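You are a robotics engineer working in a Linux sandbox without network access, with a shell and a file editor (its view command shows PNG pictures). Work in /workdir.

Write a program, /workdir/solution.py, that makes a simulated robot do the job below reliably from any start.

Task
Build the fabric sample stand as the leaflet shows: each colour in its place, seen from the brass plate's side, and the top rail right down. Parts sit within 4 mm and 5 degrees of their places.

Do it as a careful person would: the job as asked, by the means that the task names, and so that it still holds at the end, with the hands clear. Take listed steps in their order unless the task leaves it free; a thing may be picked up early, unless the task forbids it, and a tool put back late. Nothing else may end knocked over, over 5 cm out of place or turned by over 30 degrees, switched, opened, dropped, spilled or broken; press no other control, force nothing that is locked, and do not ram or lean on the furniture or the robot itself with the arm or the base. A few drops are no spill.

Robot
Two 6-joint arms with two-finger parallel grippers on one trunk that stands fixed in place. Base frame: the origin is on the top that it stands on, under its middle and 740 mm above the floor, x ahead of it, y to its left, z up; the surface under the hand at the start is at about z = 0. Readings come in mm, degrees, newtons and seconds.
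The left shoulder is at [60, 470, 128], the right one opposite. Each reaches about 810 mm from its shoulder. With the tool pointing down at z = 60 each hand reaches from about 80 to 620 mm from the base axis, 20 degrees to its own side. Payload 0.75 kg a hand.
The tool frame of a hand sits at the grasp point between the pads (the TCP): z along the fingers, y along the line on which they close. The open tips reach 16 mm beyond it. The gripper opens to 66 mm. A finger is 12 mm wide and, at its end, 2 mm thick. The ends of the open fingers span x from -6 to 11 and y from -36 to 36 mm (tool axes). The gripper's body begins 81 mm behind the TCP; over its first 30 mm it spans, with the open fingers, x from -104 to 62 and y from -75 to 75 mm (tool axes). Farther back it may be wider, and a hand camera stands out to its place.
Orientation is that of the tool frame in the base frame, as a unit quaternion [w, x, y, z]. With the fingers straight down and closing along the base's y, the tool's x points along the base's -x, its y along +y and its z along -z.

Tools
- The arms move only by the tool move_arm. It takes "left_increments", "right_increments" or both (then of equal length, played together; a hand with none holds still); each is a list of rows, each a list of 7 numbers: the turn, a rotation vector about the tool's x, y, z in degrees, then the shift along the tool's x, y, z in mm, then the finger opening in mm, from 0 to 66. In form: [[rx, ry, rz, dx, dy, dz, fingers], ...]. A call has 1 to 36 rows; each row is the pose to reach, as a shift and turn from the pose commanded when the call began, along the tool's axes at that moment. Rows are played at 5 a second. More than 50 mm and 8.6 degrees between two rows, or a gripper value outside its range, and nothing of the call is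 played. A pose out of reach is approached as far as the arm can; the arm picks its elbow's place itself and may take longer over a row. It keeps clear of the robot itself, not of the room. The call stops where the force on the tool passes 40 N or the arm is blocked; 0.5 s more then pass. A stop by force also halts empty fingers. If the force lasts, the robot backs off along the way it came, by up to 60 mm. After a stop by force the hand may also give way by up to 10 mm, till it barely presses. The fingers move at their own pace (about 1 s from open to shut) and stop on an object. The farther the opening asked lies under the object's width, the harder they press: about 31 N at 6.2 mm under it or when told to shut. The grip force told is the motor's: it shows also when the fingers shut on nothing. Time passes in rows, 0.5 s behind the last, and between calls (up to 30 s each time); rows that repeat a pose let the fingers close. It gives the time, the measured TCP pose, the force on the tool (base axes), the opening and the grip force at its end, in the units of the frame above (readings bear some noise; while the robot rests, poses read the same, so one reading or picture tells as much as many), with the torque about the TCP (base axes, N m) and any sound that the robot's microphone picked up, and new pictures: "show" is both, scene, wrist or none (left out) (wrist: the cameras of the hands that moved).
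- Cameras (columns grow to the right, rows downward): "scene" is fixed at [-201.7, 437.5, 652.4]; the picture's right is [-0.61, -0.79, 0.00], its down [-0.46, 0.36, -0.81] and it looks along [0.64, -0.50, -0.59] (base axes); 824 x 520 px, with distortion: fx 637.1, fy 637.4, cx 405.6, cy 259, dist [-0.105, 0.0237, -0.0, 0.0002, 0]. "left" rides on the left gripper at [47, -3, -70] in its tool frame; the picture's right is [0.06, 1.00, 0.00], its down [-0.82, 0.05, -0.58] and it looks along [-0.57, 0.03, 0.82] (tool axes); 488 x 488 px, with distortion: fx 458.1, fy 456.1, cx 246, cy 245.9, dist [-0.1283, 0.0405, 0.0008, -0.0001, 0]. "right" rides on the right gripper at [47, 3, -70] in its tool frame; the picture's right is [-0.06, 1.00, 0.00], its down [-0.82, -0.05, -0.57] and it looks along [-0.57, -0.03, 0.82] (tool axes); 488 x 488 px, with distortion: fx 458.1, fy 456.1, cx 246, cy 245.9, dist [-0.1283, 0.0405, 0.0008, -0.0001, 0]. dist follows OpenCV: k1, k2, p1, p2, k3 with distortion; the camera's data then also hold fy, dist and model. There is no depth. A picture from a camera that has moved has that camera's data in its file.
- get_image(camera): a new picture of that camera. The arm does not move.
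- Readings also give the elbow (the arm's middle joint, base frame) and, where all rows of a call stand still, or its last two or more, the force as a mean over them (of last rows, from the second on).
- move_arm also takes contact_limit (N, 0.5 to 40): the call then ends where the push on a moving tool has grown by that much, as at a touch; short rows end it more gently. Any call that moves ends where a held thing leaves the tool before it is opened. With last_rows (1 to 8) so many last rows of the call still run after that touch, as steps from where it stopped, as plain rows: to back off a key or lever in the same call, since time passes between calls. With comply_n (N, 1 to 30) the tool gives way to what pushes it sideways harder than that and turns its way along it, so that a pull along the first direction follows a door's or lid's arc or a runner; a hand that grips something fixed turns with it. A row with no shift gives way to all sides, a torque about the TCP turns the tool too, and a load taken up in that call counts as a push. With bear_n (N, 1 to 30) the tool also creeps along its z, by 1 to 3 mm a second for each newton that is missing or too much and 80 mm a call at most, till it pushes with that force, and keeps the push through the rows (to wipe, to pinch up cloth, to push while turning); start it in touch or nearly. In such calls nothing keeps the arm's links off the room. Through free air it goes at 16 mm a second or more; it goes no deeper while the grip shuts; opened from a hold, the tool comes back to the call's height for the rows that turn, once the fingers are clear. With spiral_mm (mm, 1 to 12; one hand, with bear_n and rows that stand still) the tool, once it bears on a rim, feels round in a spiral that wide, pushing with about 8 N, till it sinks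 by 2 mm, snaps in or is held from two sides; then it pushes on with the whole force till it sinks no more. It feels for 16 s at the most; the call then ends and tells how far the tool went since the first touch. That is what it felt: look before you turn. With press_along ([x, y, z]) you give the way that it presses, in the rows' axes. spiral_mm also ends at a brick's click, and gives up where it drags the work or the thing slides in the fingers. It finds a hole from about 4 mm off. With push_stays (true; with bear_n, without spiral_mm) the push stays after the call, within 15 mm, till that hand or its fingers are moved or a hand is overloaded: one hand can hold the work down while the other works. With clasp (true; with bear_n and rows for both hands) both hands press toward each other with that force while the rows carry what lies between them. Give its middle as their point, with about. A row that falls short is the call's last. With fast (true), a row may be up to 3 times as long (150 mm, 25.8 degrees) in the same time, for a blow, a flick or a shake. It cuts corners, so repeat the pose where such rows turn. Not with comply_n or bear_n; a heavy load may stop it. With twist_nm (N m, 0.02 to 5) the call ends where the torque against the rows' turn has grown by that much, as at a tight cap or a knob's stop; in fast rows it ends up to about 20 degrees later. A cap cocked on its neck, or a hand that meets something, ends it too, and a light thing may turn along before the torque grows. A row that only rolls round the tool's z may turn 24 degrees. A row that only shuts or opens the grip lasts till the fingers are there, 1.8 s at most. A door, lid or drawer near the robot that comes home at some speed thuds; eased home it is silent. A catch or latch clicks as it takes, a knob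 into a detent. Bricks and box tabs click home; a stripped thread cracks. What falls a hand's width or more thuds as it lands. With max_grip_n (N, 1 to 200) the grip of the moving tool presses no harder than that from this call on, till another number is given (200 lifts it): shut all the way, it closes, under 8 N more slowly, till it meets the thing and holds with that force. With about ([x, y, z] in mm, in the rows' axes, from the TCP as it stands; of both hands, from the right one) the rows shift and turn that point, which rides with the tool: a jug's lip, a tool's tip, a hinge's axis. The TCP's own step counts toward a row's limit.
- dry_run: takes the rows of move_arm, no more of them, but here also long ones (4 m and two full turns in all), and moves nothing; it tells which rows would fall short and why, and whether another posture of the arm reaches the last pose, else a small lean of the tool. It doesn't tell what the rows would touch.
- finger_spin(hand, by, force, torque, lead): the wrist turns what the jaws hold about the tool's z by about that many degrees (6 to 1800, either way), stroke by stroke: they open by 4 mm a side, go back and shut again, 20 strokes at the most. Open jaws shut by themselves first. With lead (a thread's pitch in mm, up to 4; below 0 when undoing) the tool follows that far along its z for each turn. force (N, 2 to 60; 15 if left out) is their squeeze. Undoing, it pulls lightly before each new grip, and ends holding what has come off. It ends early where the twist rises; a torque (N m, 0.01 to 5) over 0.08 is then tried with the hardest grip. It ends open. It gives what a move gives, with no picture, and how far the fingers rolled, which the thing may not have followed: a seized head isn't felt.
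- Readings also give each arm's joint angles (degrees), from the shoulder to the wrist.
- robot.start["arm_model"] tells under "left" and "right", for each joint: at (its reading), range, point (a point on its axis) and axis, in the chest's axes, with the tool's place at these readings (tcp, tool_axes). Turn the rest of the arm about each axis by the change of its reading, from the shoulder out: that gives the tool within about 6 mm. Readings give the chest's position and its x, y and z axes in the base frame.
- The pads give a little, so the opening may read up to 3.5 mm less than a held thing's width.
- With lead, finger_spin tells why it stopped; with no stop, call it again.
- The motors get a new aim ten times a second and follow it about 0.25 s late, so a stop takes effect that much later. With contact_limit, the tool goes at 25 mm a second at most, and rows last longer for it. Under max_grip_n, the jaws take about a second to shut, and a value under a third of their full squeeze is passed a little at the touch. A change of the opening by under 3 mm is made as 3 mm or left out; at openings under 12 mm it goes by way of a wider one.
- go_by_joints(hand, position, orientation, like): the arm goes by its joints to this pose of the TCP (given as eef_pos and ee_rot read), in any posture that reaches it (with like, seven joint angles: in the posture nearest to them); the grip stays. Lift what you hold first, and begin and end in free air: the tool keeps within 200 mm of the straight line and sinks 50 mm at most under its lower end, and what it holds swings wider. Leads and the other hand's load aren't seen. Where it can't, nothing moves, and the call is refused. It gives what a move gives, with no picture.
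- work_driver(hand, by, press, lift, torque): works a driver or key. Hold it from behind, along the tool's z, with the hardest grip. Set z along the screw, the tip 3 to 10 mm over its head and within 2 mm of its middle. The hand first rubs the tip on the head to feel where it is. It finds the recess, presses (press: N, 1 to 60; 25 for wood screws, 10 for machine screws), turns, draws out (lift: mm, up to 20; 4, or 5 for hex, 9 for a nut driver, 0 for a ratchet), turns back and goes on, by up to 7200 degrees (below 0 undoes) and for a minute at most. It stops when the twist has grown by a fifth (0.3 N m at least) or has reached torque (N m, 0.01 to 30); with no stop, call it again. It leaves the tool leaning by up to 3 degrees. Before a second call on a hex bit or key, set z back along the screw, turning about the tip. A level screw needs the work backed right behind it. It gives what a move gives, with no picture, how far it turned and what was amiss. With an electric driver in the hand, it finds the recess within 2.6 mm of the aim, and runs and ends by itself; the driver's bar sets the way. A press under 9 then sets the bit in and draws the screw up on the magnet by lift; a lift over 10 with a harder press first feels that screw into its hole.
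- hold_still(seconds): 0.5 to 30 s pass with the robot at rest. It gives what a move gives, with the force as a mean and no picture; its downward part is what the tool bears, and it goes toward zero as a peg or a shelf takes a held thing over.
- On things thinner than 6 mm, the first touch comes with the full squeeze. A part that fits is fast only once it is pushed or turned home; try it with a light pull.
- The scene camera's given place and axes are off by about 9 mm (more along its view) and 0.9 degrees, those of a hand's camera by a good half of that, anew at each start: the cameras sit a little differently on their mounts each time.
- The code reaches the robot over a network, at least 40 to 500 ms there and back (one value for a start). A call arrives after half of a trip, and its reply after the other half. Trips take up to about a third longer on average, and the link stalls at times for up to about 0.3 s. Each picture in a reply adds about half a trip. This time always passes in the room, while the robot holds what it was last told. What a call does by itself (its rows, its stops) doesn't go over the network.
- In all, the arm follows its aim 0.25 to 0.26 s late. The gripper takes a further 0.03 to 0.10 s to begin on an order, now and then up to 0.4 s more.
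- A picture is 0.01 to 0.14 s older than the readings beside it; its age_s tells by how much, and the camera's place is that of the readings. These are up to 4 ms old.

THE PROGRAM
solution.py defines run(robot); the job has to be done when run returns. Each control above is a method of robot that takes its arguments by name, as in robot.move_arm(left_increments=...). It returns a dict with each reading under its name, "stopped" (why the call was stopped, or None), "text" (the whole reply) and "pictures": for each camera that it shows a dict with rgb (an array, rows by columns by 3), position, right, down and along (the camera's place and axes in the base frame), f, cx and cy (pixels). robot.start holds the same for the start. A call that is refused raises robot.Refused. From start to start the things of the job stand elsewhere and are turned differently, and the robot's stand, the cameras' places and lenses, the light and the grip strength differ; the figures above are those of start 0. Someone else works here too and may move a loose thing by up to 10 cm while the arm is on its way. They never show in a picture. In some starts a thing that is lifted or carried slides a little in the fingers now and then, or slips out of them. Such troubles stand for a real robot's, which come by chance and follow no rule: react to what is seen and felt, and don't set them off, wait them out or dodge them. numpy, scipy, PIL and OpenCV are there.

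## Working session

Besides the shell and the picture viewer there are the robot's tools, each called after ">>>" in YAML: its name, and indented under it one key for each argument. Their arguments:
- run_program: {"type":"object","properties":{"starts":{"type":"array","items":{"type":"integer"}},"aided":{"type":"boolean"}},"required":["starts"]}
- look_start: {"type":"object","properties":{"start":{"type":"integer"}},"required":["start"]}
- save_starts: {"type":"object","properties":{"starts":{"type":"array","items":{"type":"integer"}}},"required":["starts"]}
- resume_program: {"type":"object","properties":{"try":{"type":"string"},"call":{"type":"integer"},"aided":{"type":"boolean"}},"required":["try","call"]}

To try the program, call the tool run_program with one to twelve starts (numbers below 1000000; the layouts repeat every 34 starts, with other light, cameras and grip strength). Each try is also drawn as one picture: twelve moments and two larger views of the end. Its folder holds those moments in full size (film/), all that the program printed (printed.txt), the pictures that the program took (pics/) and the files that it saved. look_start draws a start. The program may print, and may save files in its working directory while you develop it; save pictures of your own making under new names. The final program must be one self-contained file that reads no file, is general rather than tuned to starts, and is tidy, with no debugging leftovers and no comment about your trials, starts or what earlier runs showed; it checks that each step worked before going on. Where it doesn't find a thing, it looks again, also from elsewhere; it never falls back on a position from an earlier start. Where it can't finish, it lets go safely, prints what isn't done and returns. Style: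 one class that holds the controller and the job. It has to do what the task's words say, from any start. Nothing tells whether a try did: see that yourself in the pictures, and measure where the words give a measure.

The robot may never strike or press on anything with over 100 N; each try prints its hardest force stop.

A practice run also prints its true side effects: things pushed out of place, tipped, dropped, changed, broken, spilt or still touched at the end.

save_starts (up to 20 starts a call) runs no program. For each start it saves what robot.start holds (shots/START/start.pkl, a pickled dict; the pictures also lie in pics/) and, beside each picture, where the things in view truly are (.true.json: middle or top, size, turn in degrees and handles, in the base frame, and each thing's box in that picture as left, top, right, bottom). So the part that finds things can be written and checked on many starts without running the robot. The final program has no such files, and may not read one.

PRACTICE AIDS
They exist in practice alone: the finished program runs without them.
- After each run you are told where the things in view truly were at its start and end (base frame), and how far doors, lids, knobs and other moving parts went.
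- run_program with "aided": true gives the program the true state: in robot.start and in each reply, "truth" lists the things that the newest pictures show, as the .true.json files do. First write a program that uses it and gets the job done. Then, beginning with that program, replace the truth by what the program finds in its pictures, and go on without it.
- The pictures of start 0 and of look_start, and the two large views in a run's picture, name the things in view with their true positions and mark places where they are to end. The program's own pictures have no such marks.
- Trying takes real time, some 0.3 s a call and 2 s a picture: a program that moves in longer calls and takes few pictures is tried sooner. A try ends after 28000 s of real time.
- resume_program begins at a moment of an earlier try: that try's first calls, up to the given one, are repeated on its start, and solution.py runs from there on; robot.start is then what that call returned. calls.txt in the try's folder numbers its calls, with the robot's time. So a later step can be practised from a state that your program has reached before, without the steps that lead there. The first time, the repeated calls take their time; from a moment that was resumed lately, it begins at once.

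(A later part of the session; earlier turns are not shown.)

```bash
cd /workdir; cat src/c_vision.py
```

```text
    # ------------------------------------------------------------------ seeing

    def view(self, hand):
        """A new picture of a hand's camera, with its edges sorted by direction."""
        still = {hand + "_increments": [[0, 0, 0, 0, 0, 0, self.arms[hand].gap]]}
        picture = self.read(self.robot.move_arm(**still, show="wrist"))["pictures"][hand]
        light = cv2.GaussianBlur(picture["rgb"].astype(np.float32), (0, 0), 0.6) + 25
        image = shades(np.log(light))
        soft = cv2.GaussianBlur(image, (0, 0), 1.0)
        dx, dy = cv2.Sobel(soft, -1, 1, 0) / 8, cv2.Sobel(soft, -1, 0, 1) / 8
        tensor = (dx * dx - dy * dy).sum(-1) + 2j * (dx * dy).sum(-1)
        gradient = np.sqrt(tensor) * 4000
        edges = cv2.Canny(np.int16(gradient.real), np.int16(gradient.imag), 45, 90, L2gradient=True) > 0
        gaps = [cv2.distanceTransform(np.uint8(~edges | (np.cos(np.angle(tensor) - k * np.pi / 4) < 0.75)),
                                      cv2.DIST_L2, 3) for k in range(8)]
        return SimpleNamespace(**vars(self.arms[hand].lens), light=light, gaps=np.array(gaps),
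                               colours=cv2.GaussianBlur(image, (0, 0), 1.5))

    def visible(self, view, points, margin=4):
        """Which points lie in the picture with nothing of the model in front of them."""
        eye = self.pose(view.eye)
        inside = put(inv(eye), points)
        pixels = project(view, inside)
        clear = (inside[:, 2] > 30) & (pixels > margin).all(1) & (pixels < view.size - 1 - margin).all(1)
        bodies = [(self.shape(name), self.pose(name), -0.4) for name in self.parts()]
        for hand, arm in self.arms.items():
            palm, *fingers = self.hand_bodies(self.pose(hand), arm.opening)
            bodies += [(*body, 1.5) for body in fingers + [palm] * (view.eye != hand + " eye")]
        for shape, pose, slack in bodies:
            back = inv(pose)
            clear[clear] = ~shadowed(shape.planes, put(back, points[clear]), put(back, eye[:3, 3]),
                                     slack - shape.rounding / 2)
        return clear

    def outline(self, view, names):
        """Samples on the visible edges of these things, some pixels apart."""
        eye, rows = self.pose(view.eye), []
        for owner, name in enumerate(names):
            shape, pose = self.shape(name), self.pose(name)
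            sight = put(inv(pose), eye[:3, 3]) - shape.points
            facing = np.einsum("nfk,nk->nf", shape.faces, unit(sight))
            rim = (facing.max(1) > 0) & (facing.min(1) <= 0)
            crease = (facing.min(1) > 0.25) & shape.sharp & (shape.rounding == 0)
            across = np.cross(shape.along, unit(sight))
            spacing = shape.step * norm(across, axis=1) * view.focus[0] / norm(sight, axis=1)
            across = unit(across) * np.sign((across * shape.faces.sum(1)).sum(1, keepdims=True))
            keep = (rim | crease) & (np.diff(np.floor(np.cumsum(spacing) / 7), prepend=0) > 0)
            points = shape.points + shape.rounding * across
            end = (self.nodes[name].kind == "rail") & (np.abs(shape.along[:, 1]) < 0.5)
            rows.append(np.c_[points, shape.along, put(pose, points), rim, end, np.full(len(rim), owner)][keep])
        rows = np.vstack(rows)
        rows = rows[self.visible(view, rows[:, 6:9])]
        return SimpleNamespace(names=names, local=rows[:, :3], along=rows[:, 3:6], rim=rows[:, 9] > 0,
                               end=rows[:, 10] > 0, owner=rows[:, 11].astype(int))

    def linearise(self, view, samples):
        """The samples' pixels and normals, and how the state moves them along those normals."""
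        back = inv(self.pose(view.eye))
        poses = np.array([self.pose(name) for name in samples.names])[samples.owner]
        points = np.einsum("nij,nj->ni", poses[:, :3, :3], samples.local) + poses[:, :3, 3]
        pixels = project(view, put(back, points))
        flow = np.stack([project(view, put(back, points + d)) - pixels for d in np.eye(3) * 0.01], -1) / 0.01
        normals = unit(np.einsum("nij,njk,nk->ni", flow, poses[:, :3, :3], samples.along))[:, ::-1] * (1, -1)
        push = np.einsum("ni,nij->nj", normals, flow)
        wrench = np.c_[push, np.cross(points, push)]
        rates, own = np.zeros((len(points), len(self.state))), self.twists(view.eye)
        for owner, name in enumerate(samples.names):
            rates[samples.owner == owner] = wrench[samples.owner == owner] @ (self.twists(name) - own)
        return points, pixels, normals, rates

    def guesses(self, view, samples):
        """Different states that bring the model near to the picture's edges, by random searches in its uncertainty."""
        points, _, normals, rates = self.linearise(view, samples)
        doubt = math.sqrt(np.percentile(((rates @ self.spread) * rates).sum(1), 80))
        if doubt < 2.5:
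            yield self.state
            return
        moves = self.twists(samples.names[0]) - self.twists(view.eye)
        values, vectors = np.linalg.eigh(moves @ self.spread @ moves.T)
        roots = np.sqrt(np.maximum(values, 1e-12))
        prior, modes, changes = self.state, (vectors * roots).T, self.spread @ moves.T @ (vectors / roots)
        some = slice(None, None, len(points) // 150 + 1)
        back = inv(self.pose(view.eye))
        flows = (modes[:, None, :3] + np.cross(modes[:, None, 3:], points[some])) @ back[:3, :3].T
        points, normals, taken = put(back, points[some]), normals[some], []
        for _ in range(3):
            tries = self.random.normal(0, 1.2, (4000, 6))
            for cap in np.geomspace(np.clip(doubt / 2, 4, 12), 2.5, 6):
                pixels = project(view, points + np.tensordot(tries, flows, 1))
                cost = np.minimum(edge_gaps(view, pixels, normals) / cap, 1).mean(1) + 0.004 * (tries ** 2).sum(1)
                cost += sum((((pixels - earlier) * normals).sum(-1) ** 2).mean(1) < 5 for earlier in taken)
                best = tries[np.argsort(cost)[:40]]
                a, b, c = best[self.random.integers(40, size=(3, 800))]
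                tries = np.vstack([best, a + (b - c) * self.random.uniform(0.1, 0.6, (800, 1))])
            taken.append(pixels[cost.argmin()])
            yield prior + changes @ best[0]

    def edges_near(self, view, pixels, normals, reach):
        """The sharp edge nearest to each sample along its normal: its pixel, and whether there is one."""
        steps = np.arange(-reach - 4, reach + 4.1, 0.5)
        lines = pixels[:, None] + steps[:, None] * normals[:, None]
        sideways = normals[:, None, ::-1] * (1, -1)
        profile = np.mean([cv2.remap(view.light, np.float32(lines + k * sideways), None, cv2.INTER_LINEAR,
                                     borderMode=cv2.BORDER_REPLICATE) for k in (-3, -1.5, 0, 1.5, 3)], 0)
        profile = shades(profile / profile.mean(1, keepdims=True))
        narrow, wide = profile[:, 8:-4] - profile[:, 4:-8], profile[:, 12:] - profile[:, :-12]
        strength = ((narrow - wide / 3) * unit(narrow)).sum(-1)
        before, here, after = strength[:, :-2], strength[:, 1:-1], strength[:, 2:]
        offsets = steps[7:-7] + 0.25 * (before - after) / np.minimum(before - 2 * here + after, -1e-6)
        merit = np.where((here > before) & (here >= after) & (here > 0.018),
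                         np.sqrt(here.clip(0)) * np.exp(-(steps[7:-7] / reach) ** 2), 0)
        choice = np.arange(len(pixels)), merit.argmax(1)
        found = merit[choice] > 0
        return pixels + (offsets[choice] * found)[:, None] * normals, found

    def refine(self, view, samples, prior):
        """Moves the state onto the nearest edges. Returns its new uncertainty, and which samples lie on an edge."""
        for reach in (6, 4, 3, 2):
            points, pixels, normals, rates = self.linearise(view, samples)
            targets, found = self.edges_near(view, pixels, normals, reach)
            noise = np.hypot(1, 0.25 * view.focus[0] / norm(points - self.pose(view.eye)[:3, 3], axis=1))
            noise[points[:, 2] < 1.5] *= 4
            start, gaps, rates = self.state, ((targets - pixels) * normals).sum(1) / noise, rates / noise[:, None]
            for _ in range(3):
                misses = gaps - rates @ (self.state - start)
                weighted = rates.T * (found / (1 + (2.5 * misses / reach) ** 2) ** 2)
                gain = np.linalg.solve(np.eye(len(prior)) + self.spread @ weighted @ rates, self.spread)
                self.state = prior + gain @ (weighted @ (gaps + rates @ (start - prior)))
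        found &= ~samples.end | (edge_gaps(view, pixels, normals) < 3)
        return (gain + gain.T) / 2, found & (np.abs(gaps - rates @ (self.state - start)) < 0.9)

    def fit(self, view, names, least=0.5):
        """Updates the model from a picture of these things; tells for each the share of its outline found.

        The update is dropped if less than the least share of all their outlines is found.
        The rail's ends count apart, since its long edges match wherever it lies along them.
        """
        def share(chosen):
            ends = chosen & samples.end
            return good[chosen].sum() / max(chosen.sum(), 8) * (good[ends].sum() + 1) / (ends.sum() + 1)

        prior, samples = self.state, self.outline(view, names)
        best = prior, self.spread, dict.fromkeys(names, 0.0)
        for guess in self.guesses(view, samples) if len(samples.owner) >= 12 else ():
            self.state = guess
            samples = self.outline(view, names)
            if samples.rim.sum() < 8:
                continue
            spread, good = self.refine(view, samples, prior)
            if good[samples.rim].mean() > least:
                least = good[samples.rim].mean() + 0.04
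                shares = {name: share(samples.rim & (samples.owner == owner)) for owner, name in enumerate(names)}
                best = self.state, spread, shares
            if least > 0.94:
                break
        self.state, self.spread, shares = best
        return shares

    def agreement(self, view, name, move):
        """How well the picture shows a thing's edges, if it were moved in this way."""
        self.nudge(name, move)
        samples = self.outline(view, [name])
        _, pixels, normals, _ = self.linearise(view, samples)
        self.nudge(name, inv(move))
        return (1 - edge_gaps(view, pixels, normals).clip(0.5, 4) / 2) @ (samples.rim * (1 + 2 * samples.end))

    def centre(self, view, name):
        """Slides the model's rail along itself to where its ends are seen."""
        prior = self.state.copy(), self.spread.copy()
        self.loosen(name, (1, 0, 3, 3, 1, 1))
        self.fit(view, [name])
        best = max((shift(y=along) for along in range(-120, 121, 2)), key=lambda move: self.agreement(view, name, move))
        self.state, self.spread = prior
        self.nudge(name, best)

    def tint(self, view, name):
        """The colour of a tile's top or face, whichever is seen more squarely, relative to the table around it."""
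        shape, pose, eye = self.shape(name), self.pose(name), self.pose(view.eye)
        middle = (shape.high + shape.low) / 2
        sight = (put(inv(pose), eye[:3, 3]) - middle) * (1, 0, 1)
        side = np.where(np.abs(sight) == np.abs(sight).max(), np.sign(sight), self.random.uniform(-0.6, 0.6, (200, 3)))
        table = (pose[:3, 3] + self.random.uniform(-150, 150, (600, 3))) * (1, 1, 0)
        medians = []
        for points in (put(pose, middle + side * (shape.high - middle)), table):
            seen = self.visible(view, points)
            points = put(inv(eye), points[seen] if seen.any() else points)
            medians.append(np.median(pick(view.colours, project(view, points)), 0))
        return medians[0] - medians[1]

    def relief(self, points):
        """The heights of the base and the racks at these points of the table."""
        heights = np.zeros(len(points))
        for name in self.parts():
            if self.nodes[name].parent is None and self.pose(name)[2, 3] > -9:
                high = self.shape(name).high
                heights[(np.abs(put(inv(self.pose(name)), points)[:, :2]) < high[:2]).all(1)] = high[2]
        return heights

    def likeness(self, view, name, table):
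        """How well each pixel has a thing's colour, leaving out known things of that colour."""
        back, tint = inv(self.pose(view.eye)), self.nodes[name].tint
        wood = np.median(pick(view.colours, project(view, put(back, table))), 0)
        likeness = np.exp(-(((view.colours - wood - tint) / (0.25 + 0.4 * norm(tint)) * (0.6, 1, 1)) ** 2).sum(-1))
        for other in self.parts():
            corners = put(back @ self.pose(other), self.shape(other).box)
            if norm(self.nodes[other].tint - tint) < 0.1 and self.pose(other)[2, 3] > -9 and corners[:, 2].min() > 30:
                cv2.fillConvexPoly(likeness, cv2.convexHull(np.int32(project(view, corners))), 0)
        return likeness

    def sweep(self, view, name, rest, around, yaws):
        """The likeliest poses of a thing that rests in this way, by the edges and the colours along its top's rim."""
        eye, corners = np.float32(self.pose(view.eye)), put(rest, self.shape(name).box)
        low, high = corners.min(0), corners.max(0)
        counts = np.clip((high - low)[1::-1] / 18, 4, 9).astype(int)
        rim, out = [], []
        for axis, side in itertools.product((0, 1), (0, 1)):
            for share in (np.arange(counts[axis]) + 0.5) / counts[axis]:
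                rim.append(np.r_[low[:2] + (high - low)[:2] * np.roll((side, share), axis), high[2]])
                out.append(np.eye(3)[axis] * (2 * side - 1))
        grid = np.mgrid[-200:201:4, -200:201:4, 0:1].reshape(3, -1).T + np.r_[around[:2], 0.0]
        table = grid[self.visible(view, grid)]
        likeness = self.likeness(view, name, table if len(table) else grid)
        plain = 1 - 0.7 * np.median(likeness)
        grid[:, 2] = self.relief(grid) * (rest[2, 2] < 0.5)
        grid = grid[self.visible(view, grid, -60)]
        grid = grid[clearance(self.shapes["backdrop"].planes, put(inv(self.pose("base")), grid + (0, 0, 2))) > 25]
        found = []
        for yaw in yaws:
            spin = np.float32(turn(2, yaw))
            points, normals = np.float32(grid[:, None] + put(spin, np.array(rim))), put(spin, np.float32(out))
            beside = points + 5 * normals
            beside[..., 2] -= high[2] * (((eye[:3, 3] - points) * normals).sum(-1) > 0)
            pixels, inner, outer, ahead = (project(view, put(inv(eye), place)) for place in (
                points, points - 4.5 * normals, beside, points + np.cross(normals, np.float32([0, 0, 1]))))
            contrast = pick(likeness, inner) * ((1 - 0.7 * pick(likeness, outer)) / plain).clip(0, 1)
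            near = (1 - edge_gaps(view, pixels, (pixels - ahead)[..., ::-1] * (-1, 1)) / 7).clip(0.25) * contrast
            score = (near * ((pixels > 0) & (pixels < view.size)).all(-1)).mean(1)
            found += [(score[i], shift(*grid[i]) @ turn(2, yaw) @ rest) for i in np.argsort(-score)[:3]]
        best = []
        for score, pose in sorted(found, key=lambda entry: -entry[0]):
            if all(np.abs(coords(inv(pose) @ other)).max() > 14 for _, other in best):
                best.append((score, pose))
        return best[:4]
```

```bash
cd /workdir; cat src/d_motion.py
```

```text
    # ------------------------------------------------------------------ moving

    def load(self, hand):
        """The name of the part in this hand, or None."""
        return next((name for name in self.parts() if self.nodes[name].parent == hand), None)

    def kit(self, skip):
        return [(self.shape(name), self.pose(name)) for name in self.parts() if name != skip]

    def things(self, skip):
        """The shapes of all that stands on the table, but for one part."""
        return self.kit(skip) + [(self.shapes["robot"], np.eye(4)), (self.shapes["backdrop"], self.pose("base"))]

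    def scenery(self, skip):
        return self.things(skip) + [(self.shapes["table"], np.eye(4))]

    def arm_bodies(self, hand):
        forearm = self.shapes["link"], links(hand, self.joints(hand))[2]
        return [forearm, *self.hand_bodies(self.pose(hand), self.arms[hand].opening)]

    def obstacles(self, hand):
        return self.scenery(self.load(hand)) + self.arm_bodies(OTHER[hand])

    def room(self, hand, path, fixed):
        """The free space around the hand, its load and its forearm along a path of joint angles."""
        movers = self.hand_bodies(np.eye(4), max(self.arms[hand].gap, self.arms[hand].opening))
        load = self.load(hand)
        if load:
            movers.append((self.shape(load), inv(self.pose(hand)) @ self.pose(load)))
        frames = np.array([links(hand, q) for q in path])
        return np.minimum(separation(movers, frames[:, 5], fixed),
                          separation([(self.shapes["link"], np.eye(4))], frames[:, 2], fixed))

    def leads(self, hand, q, resting=False):
        """How far the command must lie from these joint angles, for the ways that the joints now turn."""
        arm = self.arms[hand]
        lever = math.sin(math.radians(q[1] + 11)) + 0.6 * math.sin(math.radians(q[1] + q[2]))
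        leads = arm.leads + lever * LEVER_LEADS
        return np.where(resting, leads.mean(0), leads[arm.way, np.arange(6)])

    def allowed(self, hand, tool):
        """Whether the robot's own guard lets the hand take this pose, and go a little nearer to the arm's foot."""
        arm, inward = self.arms[hand], np.multiply(SHOULDER, (1, SIDE[hand], 0)) - tool[:3, 3]
        q = inverse(hand, shift(*4 * unit(inward)) @ tool)
        if q is None:
            return False
        q -= self.joints(hand) - arm.q
        row = [*np.roll(coords(inv(arm.aim) @ forward(hand, q + self.leads(hand, q, True))), 3).tolist(), 26]
        return "no clear posture" not in self.robot.dry_run(**{hand + "_increments": [row]})["text"]

    def sync(self, hand):
        """Ties the command to a known pose; rows are only ever relative to the last command."""
        arm = self.arms[hand]
        aim = forward(hand, arm.q + self.leads(hand, arm.q))
        arm.aim = aim
        with contextlib.suppress(self.robot.Refused):
            self.read(self.robot.go_by_joints(
                hand=hand, position=aim[:3, 3].tolist(), like=np.insert(arm.q, 2, 0).tolist(),
                orientation=np.roll(Rotation.from_matrix(aim[:3, :3]).as_quat(), 1).tolist()))
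            arm.synced = True

    def follow(self, hand, path, learn=True, **options):
        """Runs through these true joint angles, leading each joint by its friction. False if stopped."""
        arm, each = self.arms[hand], np.arange(6)
        if not arm.synced:
            self.sync(hand)
        before = arm.q
        path = np.array([*path, path[-1]]) - (self.joints(hand) - before)
        moved = np.abs(path - before) > 0.04
        resting = ~moved.any(0)
        arm.way = np.where(resting, arm.way, path[moved.argmax(0), each] > before)
        turned, aims, longest = before.copy(), [arm.aim], 8
        for q in [before, *path]:
            moved = np.abs(q - turned) > 0.04
            arm.way[moved], turned[moved] = (q > turned)[moved], q[moved]
            start, step = aims[-1], coords(inv(aims[-1]) @ forward(hand, q + self.leads(hand, q, resting)))
            count, longest = int(max(norm(step[:3]) / longest, norm(step[3:]) / 8.3)) + 1, 48
            aims += [start @ frame(step * (k + 1) / count) for k in range(count)]
        for first in range(1, len(aims), 36):
            batch = aims[first:first + 36]
            rows = [[*np.roll(coords(inv(arm.aim) @ aim), 3).tolist(), arm.gap] for aim in batch]
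            reply = self.read(self.robot.move_arm(**{hand + "_increments": rows}, **options))
            arm.aim = batch[-1]
            if reply["stopped"] or "reach" in reply["text"]:
                arm.synced = False
                return False
        if learn and arm.synced:
            miss = (q - arm.q).clip(-0.8, 0.8) * ~resting
            miss *= (np.abs(arm.q - before) > 0.1) | (miss * (2 * arm.way - 1) > 0)
            arm.leads[arm.way, each] += miss * (0.4, 0.5, 0.4, 0.4, 0.4, 0.4)
            arm.leads[1 - arm.way, each] += miss * (0.3, 0.0, 0.1, 0.35, 0.3, 0.3)
            arm.leads = LEADS + (arm.leads - LEADS).clip(-1, 1)
        return True

    def straight(self, hand, start, goal, step=8.0):
        """The joint angles along a straight line that slows toward its end, or None if out of range."""
        move = coords(inv(start) @ goal)
        count = int(max(norm(move[:3]) / step, norm(move[3:]) / 4)) + 1
        shares = 1 - np.linspace(1, 0, count + 1)[1:] ** 1.4
        path = [inverse(hand, start @ frame(move * share), REACH + 8) for share in shares]
        return None if any(q is None for q in path) else path

    def slide(self, hand, goal, step=8.0, **options):
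        start = self.pose(hand + " arm")
        path = self.straight(hand, start, goal @ inv(self.pose(hand)) @ start, step)
        return path is not None and self.follow(hand, path, **options)

    def arc(self, hand, points):
        """How far these points move for each degree by which the shoulder alone lowers the arm."""
        shoulder = links(hand, self.joints(hand))[1]
        return np.cross(np.radians(shoulder[:3, 1]), points - shoulder[:3, 3])

    def dip(self, hand, point, drop):
        """Lowers a point that the hand carries by the shoulder alone, so that no lag can lead it astray."""
        change = np.eye(6)[1] * drop / -self.arc(hand, point)[2]
        shares = np.linspace(0, 1, int(abs(drop) / 2) + 2)[1:]
        return self.follow(hand, self.joints(hand) + np.outer(shares, change), learn=False)

    def trim(self, hand, goal, tips, within, above=0.0, tries=6):
        """Corrects the pose till a dip from this far above would bring these points of the tool to their goals.

        Tells whether it was right already.
        """
        def misfit(q):
            pose = forward(hand, q + np.eye(6)[1] * above / -arcs[:, 2].mean()) @ settled
            misses = put(pose, tips) - put(goal, tips)
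            misses[:, :2] -= misses[:, 2:] * arcs[:, :2] / arcs[:, 2:]
            return np.r_[(misses / (within, within, 2.5)).ravel(), coords(pose @ inv(goal))[3:]]

        settled, arcs = inv(self.pose(hand + " arm")) @ self.pose(hand), self.arc(hand, put(goal, tips))
        for attempt in range(tries):
            q = self.joints(hand)
            if np.abs(misfit(q)).max() < 1:
                return attempt == 0
            rates = slope(misfit, q)
            costs = np.diag(1 / np.square([1, 0.4, 0.3, 1, 1, 1]))
            if not self.follow(hand, [q - np.linalg.solve(rates.T @ rates + costs, rates.T @ misfit(q))]):
                break
        return False

    def route(self, hand, goal):
        """A free path of joint angles to the goal, if need be by way of raised postures, or None."""
        start, fixed = self.joints(hand), self.obstacles(hand)
        ends = self.room(hand, [start, goal], fixed)
        for attempt in range(120):
            vias = []
            if attempt:
                lift = np.array([0, -1, -0.3, 0, 0.6, 0]) * self.random.uniform(4, 12 + attempt / 2, (2, 1))
                shares = np.sort(self.random.uniform(-0.3, 1.3, (2, 1)).clip(0, 1), 0)
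                vias = start + (goal - start) * shares + lift + self.random.normal(0, attempt / 8, (2, 6))
                vias = vias.clip(LOWEST + 2, HIGHEST - 2)
            path = [start]
            for a, b in itertools.pairwise([start, *vias, goal]):
                count = int(norm((b - a) * (2, 2, 1.5, 1, 1, 1)) / 6) + 1
                path += list(np.linspace(a, b, count + 1)[1:])
            path = np.array(path)
            run = np.r_[0, np.cumsum(norm(np.diff(path, axis=0) * (2, 2, 1.5, 1, 1, 1), axis=1))]
            needed = np.minimum(ends[0] - 2 + 0.5 * run, ends[1] - 2 + 0.5 * (run[-1] - run)).clip(None, 25)
            if (self.room(hand, path, fixed) >= needed).all():
                shares = np.linspace(0, 1, int(run[-1] / 6) + 3)[1:]
                eased = run[-1] * (0.3 * shares + 0.7 * shares ** 2 * (3 - 2 * shares))
                return np.stack([np.interp(eased, run, column) for column in path.T], 1)
        return None

    def travel(self, hand, goal):
        """Goes to these joint angles through free air."""
        path = self.route(hand, goal)
        self.attach(hand + " posture", hand + " arm", np.eye(4), (0.4, 0.4, 0.4, 0.1, 0.1, 0.1))
        return path is not None and self.follow(hand, path)

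    def fingers(self, hand, gap):
        self.arms[hand].gap = float(min(gap, OPEN))
        self.read(self.robot.move_arm(**{hand + "_increments": [[0, 0, 0, 0, 0, 0, self.arms[hand].gap]] * 2}))

    def vantage(self, hand, points, distance, heading, dip, roll=0.0, floor=0.0):
        """Joint angles from which the hand's camera sees these points, about this far and this way."""
        arm, fixed = self.arms[hand], self.obstacles(hand)
        mount = inv(self.pose(hand)) @ self.pose(hand + " eye")
        now, offsets = arm.q, self.joints(hand) - arm.q
        changes = self.random.normal(0, 1, (400, 6)) * np.linspace(0, 2.5, 400)[:, None]
        best, least, judged = None, np.inf, 0
        for change in changes[np.argsort(norm(changes, axis=1))]:
            far, yaw, pitch, spin, *aside = (distance, heading, dip, roll, 0, 8) + change * (30, 15, 7, 25, 4, 4)
            eye = (shift(*np.mean(points, 0)) @ turn(2, yaw) @ turn(1, 90 + pitch) @ shift(z=-far)
                   @ turn(2, 90 + spin) @ turn(1, aside[0]) @ turn(0, -aside[1]))
            tool = eye @ inv(mount)
            q = inverse(hand, tool, REACH - 10)
            if q is None or tool[2, 3] < floor or self.room(hand, [q], fixed)[0] < 30:
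                continue
            arm.q = q - offsets
            cost = 1 - self.visible(arm.lens, points, 15).mean() + 0.03 * norm(change)
            arm.q, judged = now, judged + 1
            if cost < least:
                best, least = q, cost
            if least <= 0.03 * norm(change) + 1e-6 or judged > 40:
                break
        return best

    def look(self, hand, points, distance, heading, dip, roll=0.0, floor=0.0):
        """Takes the hand to a vantage on these points and returns its view, or None."""
        q = self.vantage(hand, points, distance, heading, dip, roll, floor)
        return self.view(hand) if q is not None and self.travel(hand, q) else None
```

```bash
cd /workdir; cat src/e_survey.py
```

```text
    # ------------------------------------------------------------------ finding things

    def heading(self, hand, point):
        """The direction from the hand's shoulder to a point."""
        return math.degrees(math.atan2(point[1] - SIDE[hand] * SHOULDER[1], point[0] - SHOULDER[0]))

    def hands_near(self, point):
        return sorted(SIDE, key=lambda hand: -SIDE[hand] * point[1])

    def family(self, name):
        """A thing and the parts that stand in it."""
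        return [name] + [part for part in self.parts() if self.nodes[part].parent == name]

    def park(self, hand):
        return self.travel(hand, inverse(hand, shift(250, 380 * SIDE[hand], 290) @ down(-20 * SIDE[hand], 10)))

    def lay(self, name, pose, doubt):
        """Puts a thing on the model's table, this uncertain along it."""
        upright = np.abs(pose[2, :3]) > 0.7
        self.attach(name, None, pose, np.r_[np.where(upright, 0.4, doubt), np.where(upright, min(doubt, 4), 0.08)])

    def spot(self, view, name, around, yaws, doubt):
        """Seeks a thing on the table in one picture and moves it to its best match; tells how good that is."""
        node = self.nodes[name]
        best, outcome = 0.0, (node.parent, node.local, self.state.copy(), self.spread.copy())
        prior = outcome[2:]
        self.forget(name)
        fixed = self.kit(name)
        found = [entry for rest in make_rests(node.kind) for entry in self.sweep(view, name, rest, around, yaws)]
        for score, pose in found:
            self.state, self.spread = map(np.copy, prior)
            self.lay(name, pose, doubt)
            shares = self.fit(view, self.family(name))
            merit = math.sqrt(score) * shares[name] ** (4 if len(shares) == 1 else 2)
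            if merit > best and separation([(self.shape(name), np.eye(4))], self.pose(name)[None], fixed)[0] > -8:
                best, outcome = merit, (None, pose, self.state, self.spread)
        node.parent, node.local, self.state, self.spread = outcome
        return best

    def find(self, hand, name, spots, yaws, doubt=5.0):
        """Looks over these spots in turn till the thing is seen well. Returns that view, or None."""
        for place in spots:
            points = np.array([[*place, 0.0]])
            for centred in (False, True, True):
                view = self.look(hand, points, 430, self.heading(hand, points.mean(0)), 62, floor=215)
                merit = self.spot(view, name, points.mean(0), yaws, doubt) if view else 0
                if merit < 0.12:
                    break
                points = put(self.pose(name), self.shape(name).box)
                points = points[points[:, 2] > points[:, 2].mean()] + (0, 0, 1)
                points += 10 * unit(points - points.mean(0))
                if merit > 0.3 and (centred or self.visible(view, points).all()):
                    return view
        return None

    def search(self, name, last):
        """Seeks a thing on the table around the pose where it last was. Returns the hand that saw it, or None."""
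        spots = last[:2, 3] + np.array([(0, 0), (0, 150), (0, -150), (-130, 0), (130, 0)])
        for hand in self.hands_near(last[:3, 3]):
            self.park(OTHER[hand])
            if self.find(hand, name, spots, coords(last)[5] + np.arange(-90, 90, 4)):
                return hand
        return None

    def confirm(self, name, hand, times):
        """Whether a part is seen where the model has it, from so many of three vantages."""
        node, shape = self.nodes[name], self.shape(name)
        for left, swing, dip in ((3, 0, 35), (2, 25, 50), (1, -15, 22)):
            if not 0 < times <= left:
                break
            points = put(self.pose(name), slab(0, 0.6 * shape.high[1], np.multiply((0.4, 1), shape.high[2])))
            heading = -20 * SIDE[hand] if node.parent == "base" else self.heading(hand, points[0])
            points -= (shape.high[0] + 2) * turn(2, 0 if node.parent == "base" else heading)[:3, 0]
            view = self.look(hand, points, 260 + shape.high.max() / 1.2, heading - SIDE[hand] * swing, dip)
            self.loosen(hand + " posture", (1, 1, 1, 0.15, 0.15, 0.15))
            if view and self.fit(view, self.family(node.parent or name))[name] > 0.65:
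                off = norm((self.tint(view, name) - node.tint) * (0.3, 1, 1)) if node.kind == "tile" else 0
                times -= off < 0.25 + 0.3 * norm(node.tint[1:])
        return times == 0

    def calibrate(self, hand):
        """Views the base with the wrist in very different postures, which shows the joints' offsets."""
        side = SIDE[hand]
        for along, distance, swing, dip, roll in ((0, 400, 0, 58, 0), (30, 300, 40, 50, 45), (60, 290, -35, 68, -55),
                                                  (0, 300, 0, 32, 0), (40, 280, 45, 60, -60), (40, 330, 0, 75, 120)):
            points = put(self.pose("base"), np.array([[0, side * along + y, BASE_TOP + 1] for y in (-60, 0, 60)]))
            view = self.look(hand, points, distance, self.heading(hand, points[1]) + side * swing, dip, side * roll, 190)
            if view:
                self.fit(view, ["base"], 0.6)

    def find_tiles(self, hand):
        """Finds the rack of tiles on this hand's side, and reads their colours."""
        rack = hand + " rack"
        self.forget(rack, "tile rack")
        for k in range(4):
            self.attach(f"{hand} tile {k}", rack, shift(RACK_PITCH * (k - 1.5), 0, 6), (0.7, 1, 0.3, 0.3, 1, 1.5), "tile")
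        spots = [(x, y * SIDE[hand]) for x, y in ((270, 270), (160, 270), (360, 320), (270, 150))]
        view = self.find(hand, rack, spots, range(-54, 55, 3))
        for name in self.family(rack)[1:] if view else ():
            self.nodes[name].tint = self.tint(view, name)
        return view

    def find_posts(self):
        self.forget("post rack", "post rack")
        for k in range(5):
            self.attach(f"post {k}", "post rack", shift(0, RACK_PITCH * (k - 2), 8), (0.6, 0.6, 0.3, 0.4, 0.4, 1.5), "post")
        return self.find("left", "post rack", [(490, 240), (480, 350), (480, 130)], range(-54, 55, 3))

    def find_rail(self):
        self.forget("rail", "rail")
        return self.find("right", "rail", [(440, -200), (440, -350), (420, -50)], range(-45, 46, 3))

    def survey(self):
        """Finds the base, calibrates both arms on it, and finds the racks and the rail."""
        self.forget("base", "base")
        for hand in sorted(SIDE, key=lambda hand: SIDE[hand] * self.pose(hand)[1, 3]):
            self.park(hand)
        if not self.find("right", "base", [(320, -50), (300, -200), (300, 50)], range(-30, 31, 3), 25):
            return False
        for hand, find_rest in (("right", self.find_rail), ("left", self.find_posts)):
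            self.calibrate(hand)
            if not (self.find_tiles(hand) and find_rest()):
                return False
            self.park(hand)
        return True
```

```bash
cd /workdir; cat src/f_handling.py
```

```text
    # ------------------------------------------------------------------ handling parts

    def ways(self, name, seat):
        """For each hand and grip that can serve a seat: the cost, and how low the hand can bring the part."""
        pose, fixed, found = self.pose(seat.parent) @ seat.local, self.scenery(name), {}
        heights = np.r_[np.arange(seat.rim + 20, 0, -4), 0]
        for index, grip in enumerate(self.grips[self.nodes[name].kind]):
            tools = np.array([shift(z=height) @ pose @ grip.tool for height in heights])
            hands = [hand for hand in SIDE if inverse(hand, tools[0]) is not None]
            if not hands:
                continue
            bodies = self.hand_bodies(np.eye(4), grip.width) + self.hand_bodies(np.eye(4), grip.width + 12)[1:]
            free = np.cumprod(separation(bodies, tools, fixed, 10) > 2.5).sum()
            if not free or heights[free - 1] > seat.fall:
                continue
            tools = np.array([tools[0], tools[free - 1], backed_off(tools[free - 1])])
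            cramped = 30 - separation(bodies, tools, [(self.shapes["robot"], np.eye(4))], 30)
            for hand in hands:
                postures = [inverse(hand, tool) for tool in tools]
                if any(q is None for q in postures) or cramped.any() and not self.allowed(hand, tools[cramped.argmax()]):
                    continue
                q = np.array(postures)
                strain = np.r_[(65 - q[:, 2].min()) / 60, (q[:, 2].max() - 155) / 15, (30 - q[:, 4].min()) / 30].clip(0)
                cost = strain.sum() + np.abs(q[:, (3, 5)]).sum(1).max() / 600 + cramped.max() / 60 + grip.cost / 2
                found[hand, index] = cost + heights[free - 1] / 150, heights[free - 1]
        return found

    def plan(self, name, seat, stops):
        """The next move of a part toward its seat: hand, grip, seat and the height of letting go, or None.

        Where no hand can do it well in one move, the part goes by way of the stops.
        """
        def cheapest(start):
            moves = [(toll + weight * (start[way][0] + end[way][0] + target.cost), way, target, end[way][1])
                     for target, end, weight, toll in ends for way in start.keys() & end.keys()]
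            return min(moves, key=lambda move: move[0], default=(np.inf, None))

        source = self.ways(name, make_seat(None, self.pose(name), rim=16))
        ends = [(turned, self.ways(name, turned), 1, 0) for turned in both_ways(seat)]
        for count, stop in enumerate(stops if source else ()):
            if cheapest(source)[0] < 2.2 + count / 8:
                break
            ways = self.ways(name, stop)
            onward = cheapest(ways)[0]
            if onward < np.inf:
                turned, toll = both_ways(stop)[1], 1 + onward / 2 if onward < 2 else onward
                ends += [(stop, ways, 0.5, toll), (turned, self.ways(name, turned), 0.5, toll)]
        _, way, *place = cheapest(source)
        return way and (way[0], self.grips[self.nodes[name].kind][way[1]], *place)

    def approach(self, hand, hover, goal):
        """Goes to a pose from which the hand is to work toward the goal; the other arm makes room."""
        path = [inverse(hand, pose, REACH + 8) for pose in (hover, goal)]
        if any(q is None for q in path):
            return False
        bodies = self.arm_bodies(OTHER[hand])
        frames = np.array([links(hand, q) for q in path])
        gaps = separation(self.hand_bodies(np.eye(4), OPEN), frames[:, 5], bodies), self.room(hand, path[:1], bodies)
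        if np.concatenate(gaps).min() > 35 and self.travel(hand, path[0]):
            return True
        self.park(OTHER[hand])
        return self.travel(hand, path[0])

    def take(self, hand, name, grip):
        """Picks a part up. False if it is not where it was last seen, or if the fingers miss it."""
        goal = self.pose(name) @ grip.tool
        self.arms[hand].gap = OPEN
        if not self.approach(hand, backed_off(goal), goal):
            return False
        names = self.family(self.nodes[name].parent or name)
        self.loosen(names[0], np.multiply((1, 1, 0, 0, 0, 0.3), 0.1 if names[0] == "base" else 2), shift(*goal[:3, 3]))
        self.loosen(name, (0.7, 0.7, 0.2, 0.5, 0.5, 1))
        if self.fit(self.view(hand), names)[name] < 0.55:
            return False
        goal = self.pose(name) @ grip.tool
        self.fingers(hand, grip.width + 14)
        for stage, within, tries in ((goal @ shift(z=-34), 1.5, 6), (goal, 1.0, 3)):
            self.slide(hand, stage)
            if norm(self.pose(hand)[:3, 3] - stage[:3, 3]) > 12:
                break
            self.trim(hand, stage, np.zeros((1, 3)), within, tries=tries)
        if norm(self.pose(hand)[:3, 3] - goal[:3, 3]) < 5:
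            self.fingers(hand, 0)
        if not -5 < self.arms[hand].opening - grip.width < 3:
            self.let_go(hand, grip)
            return False
        lifts = np.array([shift(z=height) for height in range(42, 170, 8)])
        clear = separation([(self.shape(name), self.pose(name))], lifts, self.things(name)) > 6
        self.arms[hand].grip = grip
        slip = coords(inv(self.pose(hand)) @ goal) * (1, 0, 1, 0, 1, 0)
        self.attach(name, hand, frame(slip) @ inv(grip.tool), np.zeros(6))
        self.loosen(name, (1, 0.3, 1, 0.3, 1.5, 0.3), self.pose(hand))
        self.slide(hand, lifts[clear.argmax()] @ self.pose(hand), 4)
        return True

    def let_go(self, hand, grip):
        self.arms[hand].grip = None
        self.fingers(hand, grip.width + 12)
        self.slide(hand, backed_off(self.pose(hand)))
        self.arms[hand].gap = OPEN

    def watch(self, hand, name, seat, view, slack):
        """Measures where a held part is against its seat, allowing that it has slid by the slack."""
        if view is None:
            return False
        self.loosen(OTHER[hand] + " posture", (1, 1, 1, 0.15, 0.15, 0.15))
        if not any(self.fit(view, self.family("base")).values()) and seat.parent == "base":
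            return False
        if self.nodes[name].kind == "rail" and slack > 1:
            self.centre(view, name)
        for give in sorted({slack, 6}):
            self.loosen(name, np.multiply((0.5, 0.05, 0.5, 0.1, 1, 0.1), give), self.pose(hand))
            self.loosen(name, (0, 0, give, 0, 0, 0))
            if self.fit(view, [name], 0.6)[name] > 0.5:
                return True
        return False

    def carrying(self, hand, name, seat, height):
        """The pose of the tool that holds its part this high over a seat."""
        return shift(z=height) @ self.pose(seat.parent) @ seat.local @ inv(self.pose(name)) @ self.pose(hand)

    def observe(self, hand, name, seat, swing):
        """A view of a held part and the seat's rim by the other hand's camera, from this far aside.

        From the front, where the trunk leaves little room, it covers only the near end of a long part.
        """
        high = self.shape(name).high
        half = min(high[1], 40 + 2 * swing)
        front = slab(0, half + 4, (seat.rim + 3, seat.rim + 30, seat.rim + 20 + high[2] / 2))
        front += (self.pose(seat.parent) @ seat.local)[:3, 3] - (high[0] + 4, SIDE[hand] * (high[1] - half), 0)
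        return self.look(OTHER[hand], front, 250 + 0.8 * half, SIDE[hand] * swing, 24)

    def splay(self, hand, name, seat):
        """How far a held tile forces the tops of two posts apart, as it does when it runs beside a groove."""
        view, kept = self.observe(hand, name, seat, 10), (self.state.copy(), self.spread.copy())
        if view is None:
            return 0.0
        posts = [part for part in self.family("base") if self.nodes[part].kind == "post"]
        self.loosen(OTHER[hand] + " posture", (1, 1, 1, 0.15, 0.15, 0.15))
        self.fit(view, ["base"])
        for post in posts:
            self.loosen(post, (0, 0, 0, 1.5, 0.5, 0))
            self.fit(view, [post])
        tops = [put(inv(self.pose("base")) @ self.pose(post), np.array([0, 0, POST_HEIGHT])) for post in posts]
        self.state, self.spread = kept
        return np.diff(np.sort(tops, 0)[:, 1]).max() - PITCH

    def thread(self, hand, name, seat, lowest):
        """Brings a held part down into its seat, once the other hand has seen it lined up from two sides."""
        def tool(height):
            return self.carrying(hand, name, seat, height)

        def over_rim():
            return self.pose(hand)[2, 3] - tool(seat.rim)[2, 3]

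        def lined_up():
            ends = np.outer((-0.9, 0.9), (0, self.shape(name).high[1], 0))
            tips = put(inv(self.pose(hand)) @ self.pose(name), ends)
            return self.trim(hand, shift(*aside) @ tool(seat.rim - 1), tips, 0.6, above=6)

        def enters(depth, least):
            return self.dip(hand, self.pose(name)[:3, 3], over_rim() + depth) and over_rim() < -least

        for first, second, *aside in ATTEMPTS:
            self.loosen(hand + " posture", (1.5, 1.5, 1.5, 0.3, 0.3, 0.3))
            if not self.watch(hand, name, seat, self.observe(hand, name, seat, first), 6):
                continue
            self.fit(self.view(hand), [name], 0.6)
            if self.slide(hand, tool(seat.rim + 6), 5) and over_rim() < 14:
                lined_up()
                if self.watch(hand, name, seat, self.view(OTHER[hand]), 0.5) and over_rim() < 12:
                    self.loosen(hand + " posture", (0, 0, 3, 0, 0, 0), self.pose(OTHER[hand] + " eye"))
                    self.watch(hand, name, seat, self.observe(hand, name, seat, second), 0)
                    if not lined_up() and self.watch(hand, name, seat, self.view(OTHER[hand]), 0.2):
                        lined_up()
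                    if (enters(7, 1) or enters(11, 2)) and enters(14, 6):
                        self.slide(hand, tool(lowest or -3), 3, learn=False)
                        if not seat.fall or self.splay(hand, name, seat) < 4.5:
                            return True
            self.slide(hand, tool(seat.rim + 20), 4, learn=False)
            self.loosen(name, (0, 0.5, 0, 1.5, 0, 1.5), self.pose(hand))
        return False

    def leave(self, hand, name, seat, lowest):
        """Puts a held part into a seat, letting go at the lowest height. False if it is not seen there then."""
        if not self.approach(hand, *(self.carrying(hand, name, seat, height) for height in (seat.rim + 25, lowest))):
            return False
        if not seat.parent:
            self.watch(hand, name, seat, self.observe(hand, name, seat, 35), 6)
            self.slide(hand, self.carrying(hand, name, seat, 6), 5)
            self.slide(hand, self.carrying(hand, name, seat, -3), 3, learn=False)
        elif not self.thread(hand, name, seat, lowest):
            return False
        self.assume(name, seat)
        self.let_go(hand, self.arms[hand].grip)
        return self.confirm(name, OTHER[hand], 1)

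    def assume(self, name, seat):
        """Puts a part into a seat of the model."""
        if seat.parent:
            self.attach(name, seat.parent, seat.local, (0.6, 0.6, 2, 0.7, 0.7, 1))
        else:
            self.lay(name, seat.local, 3)
```

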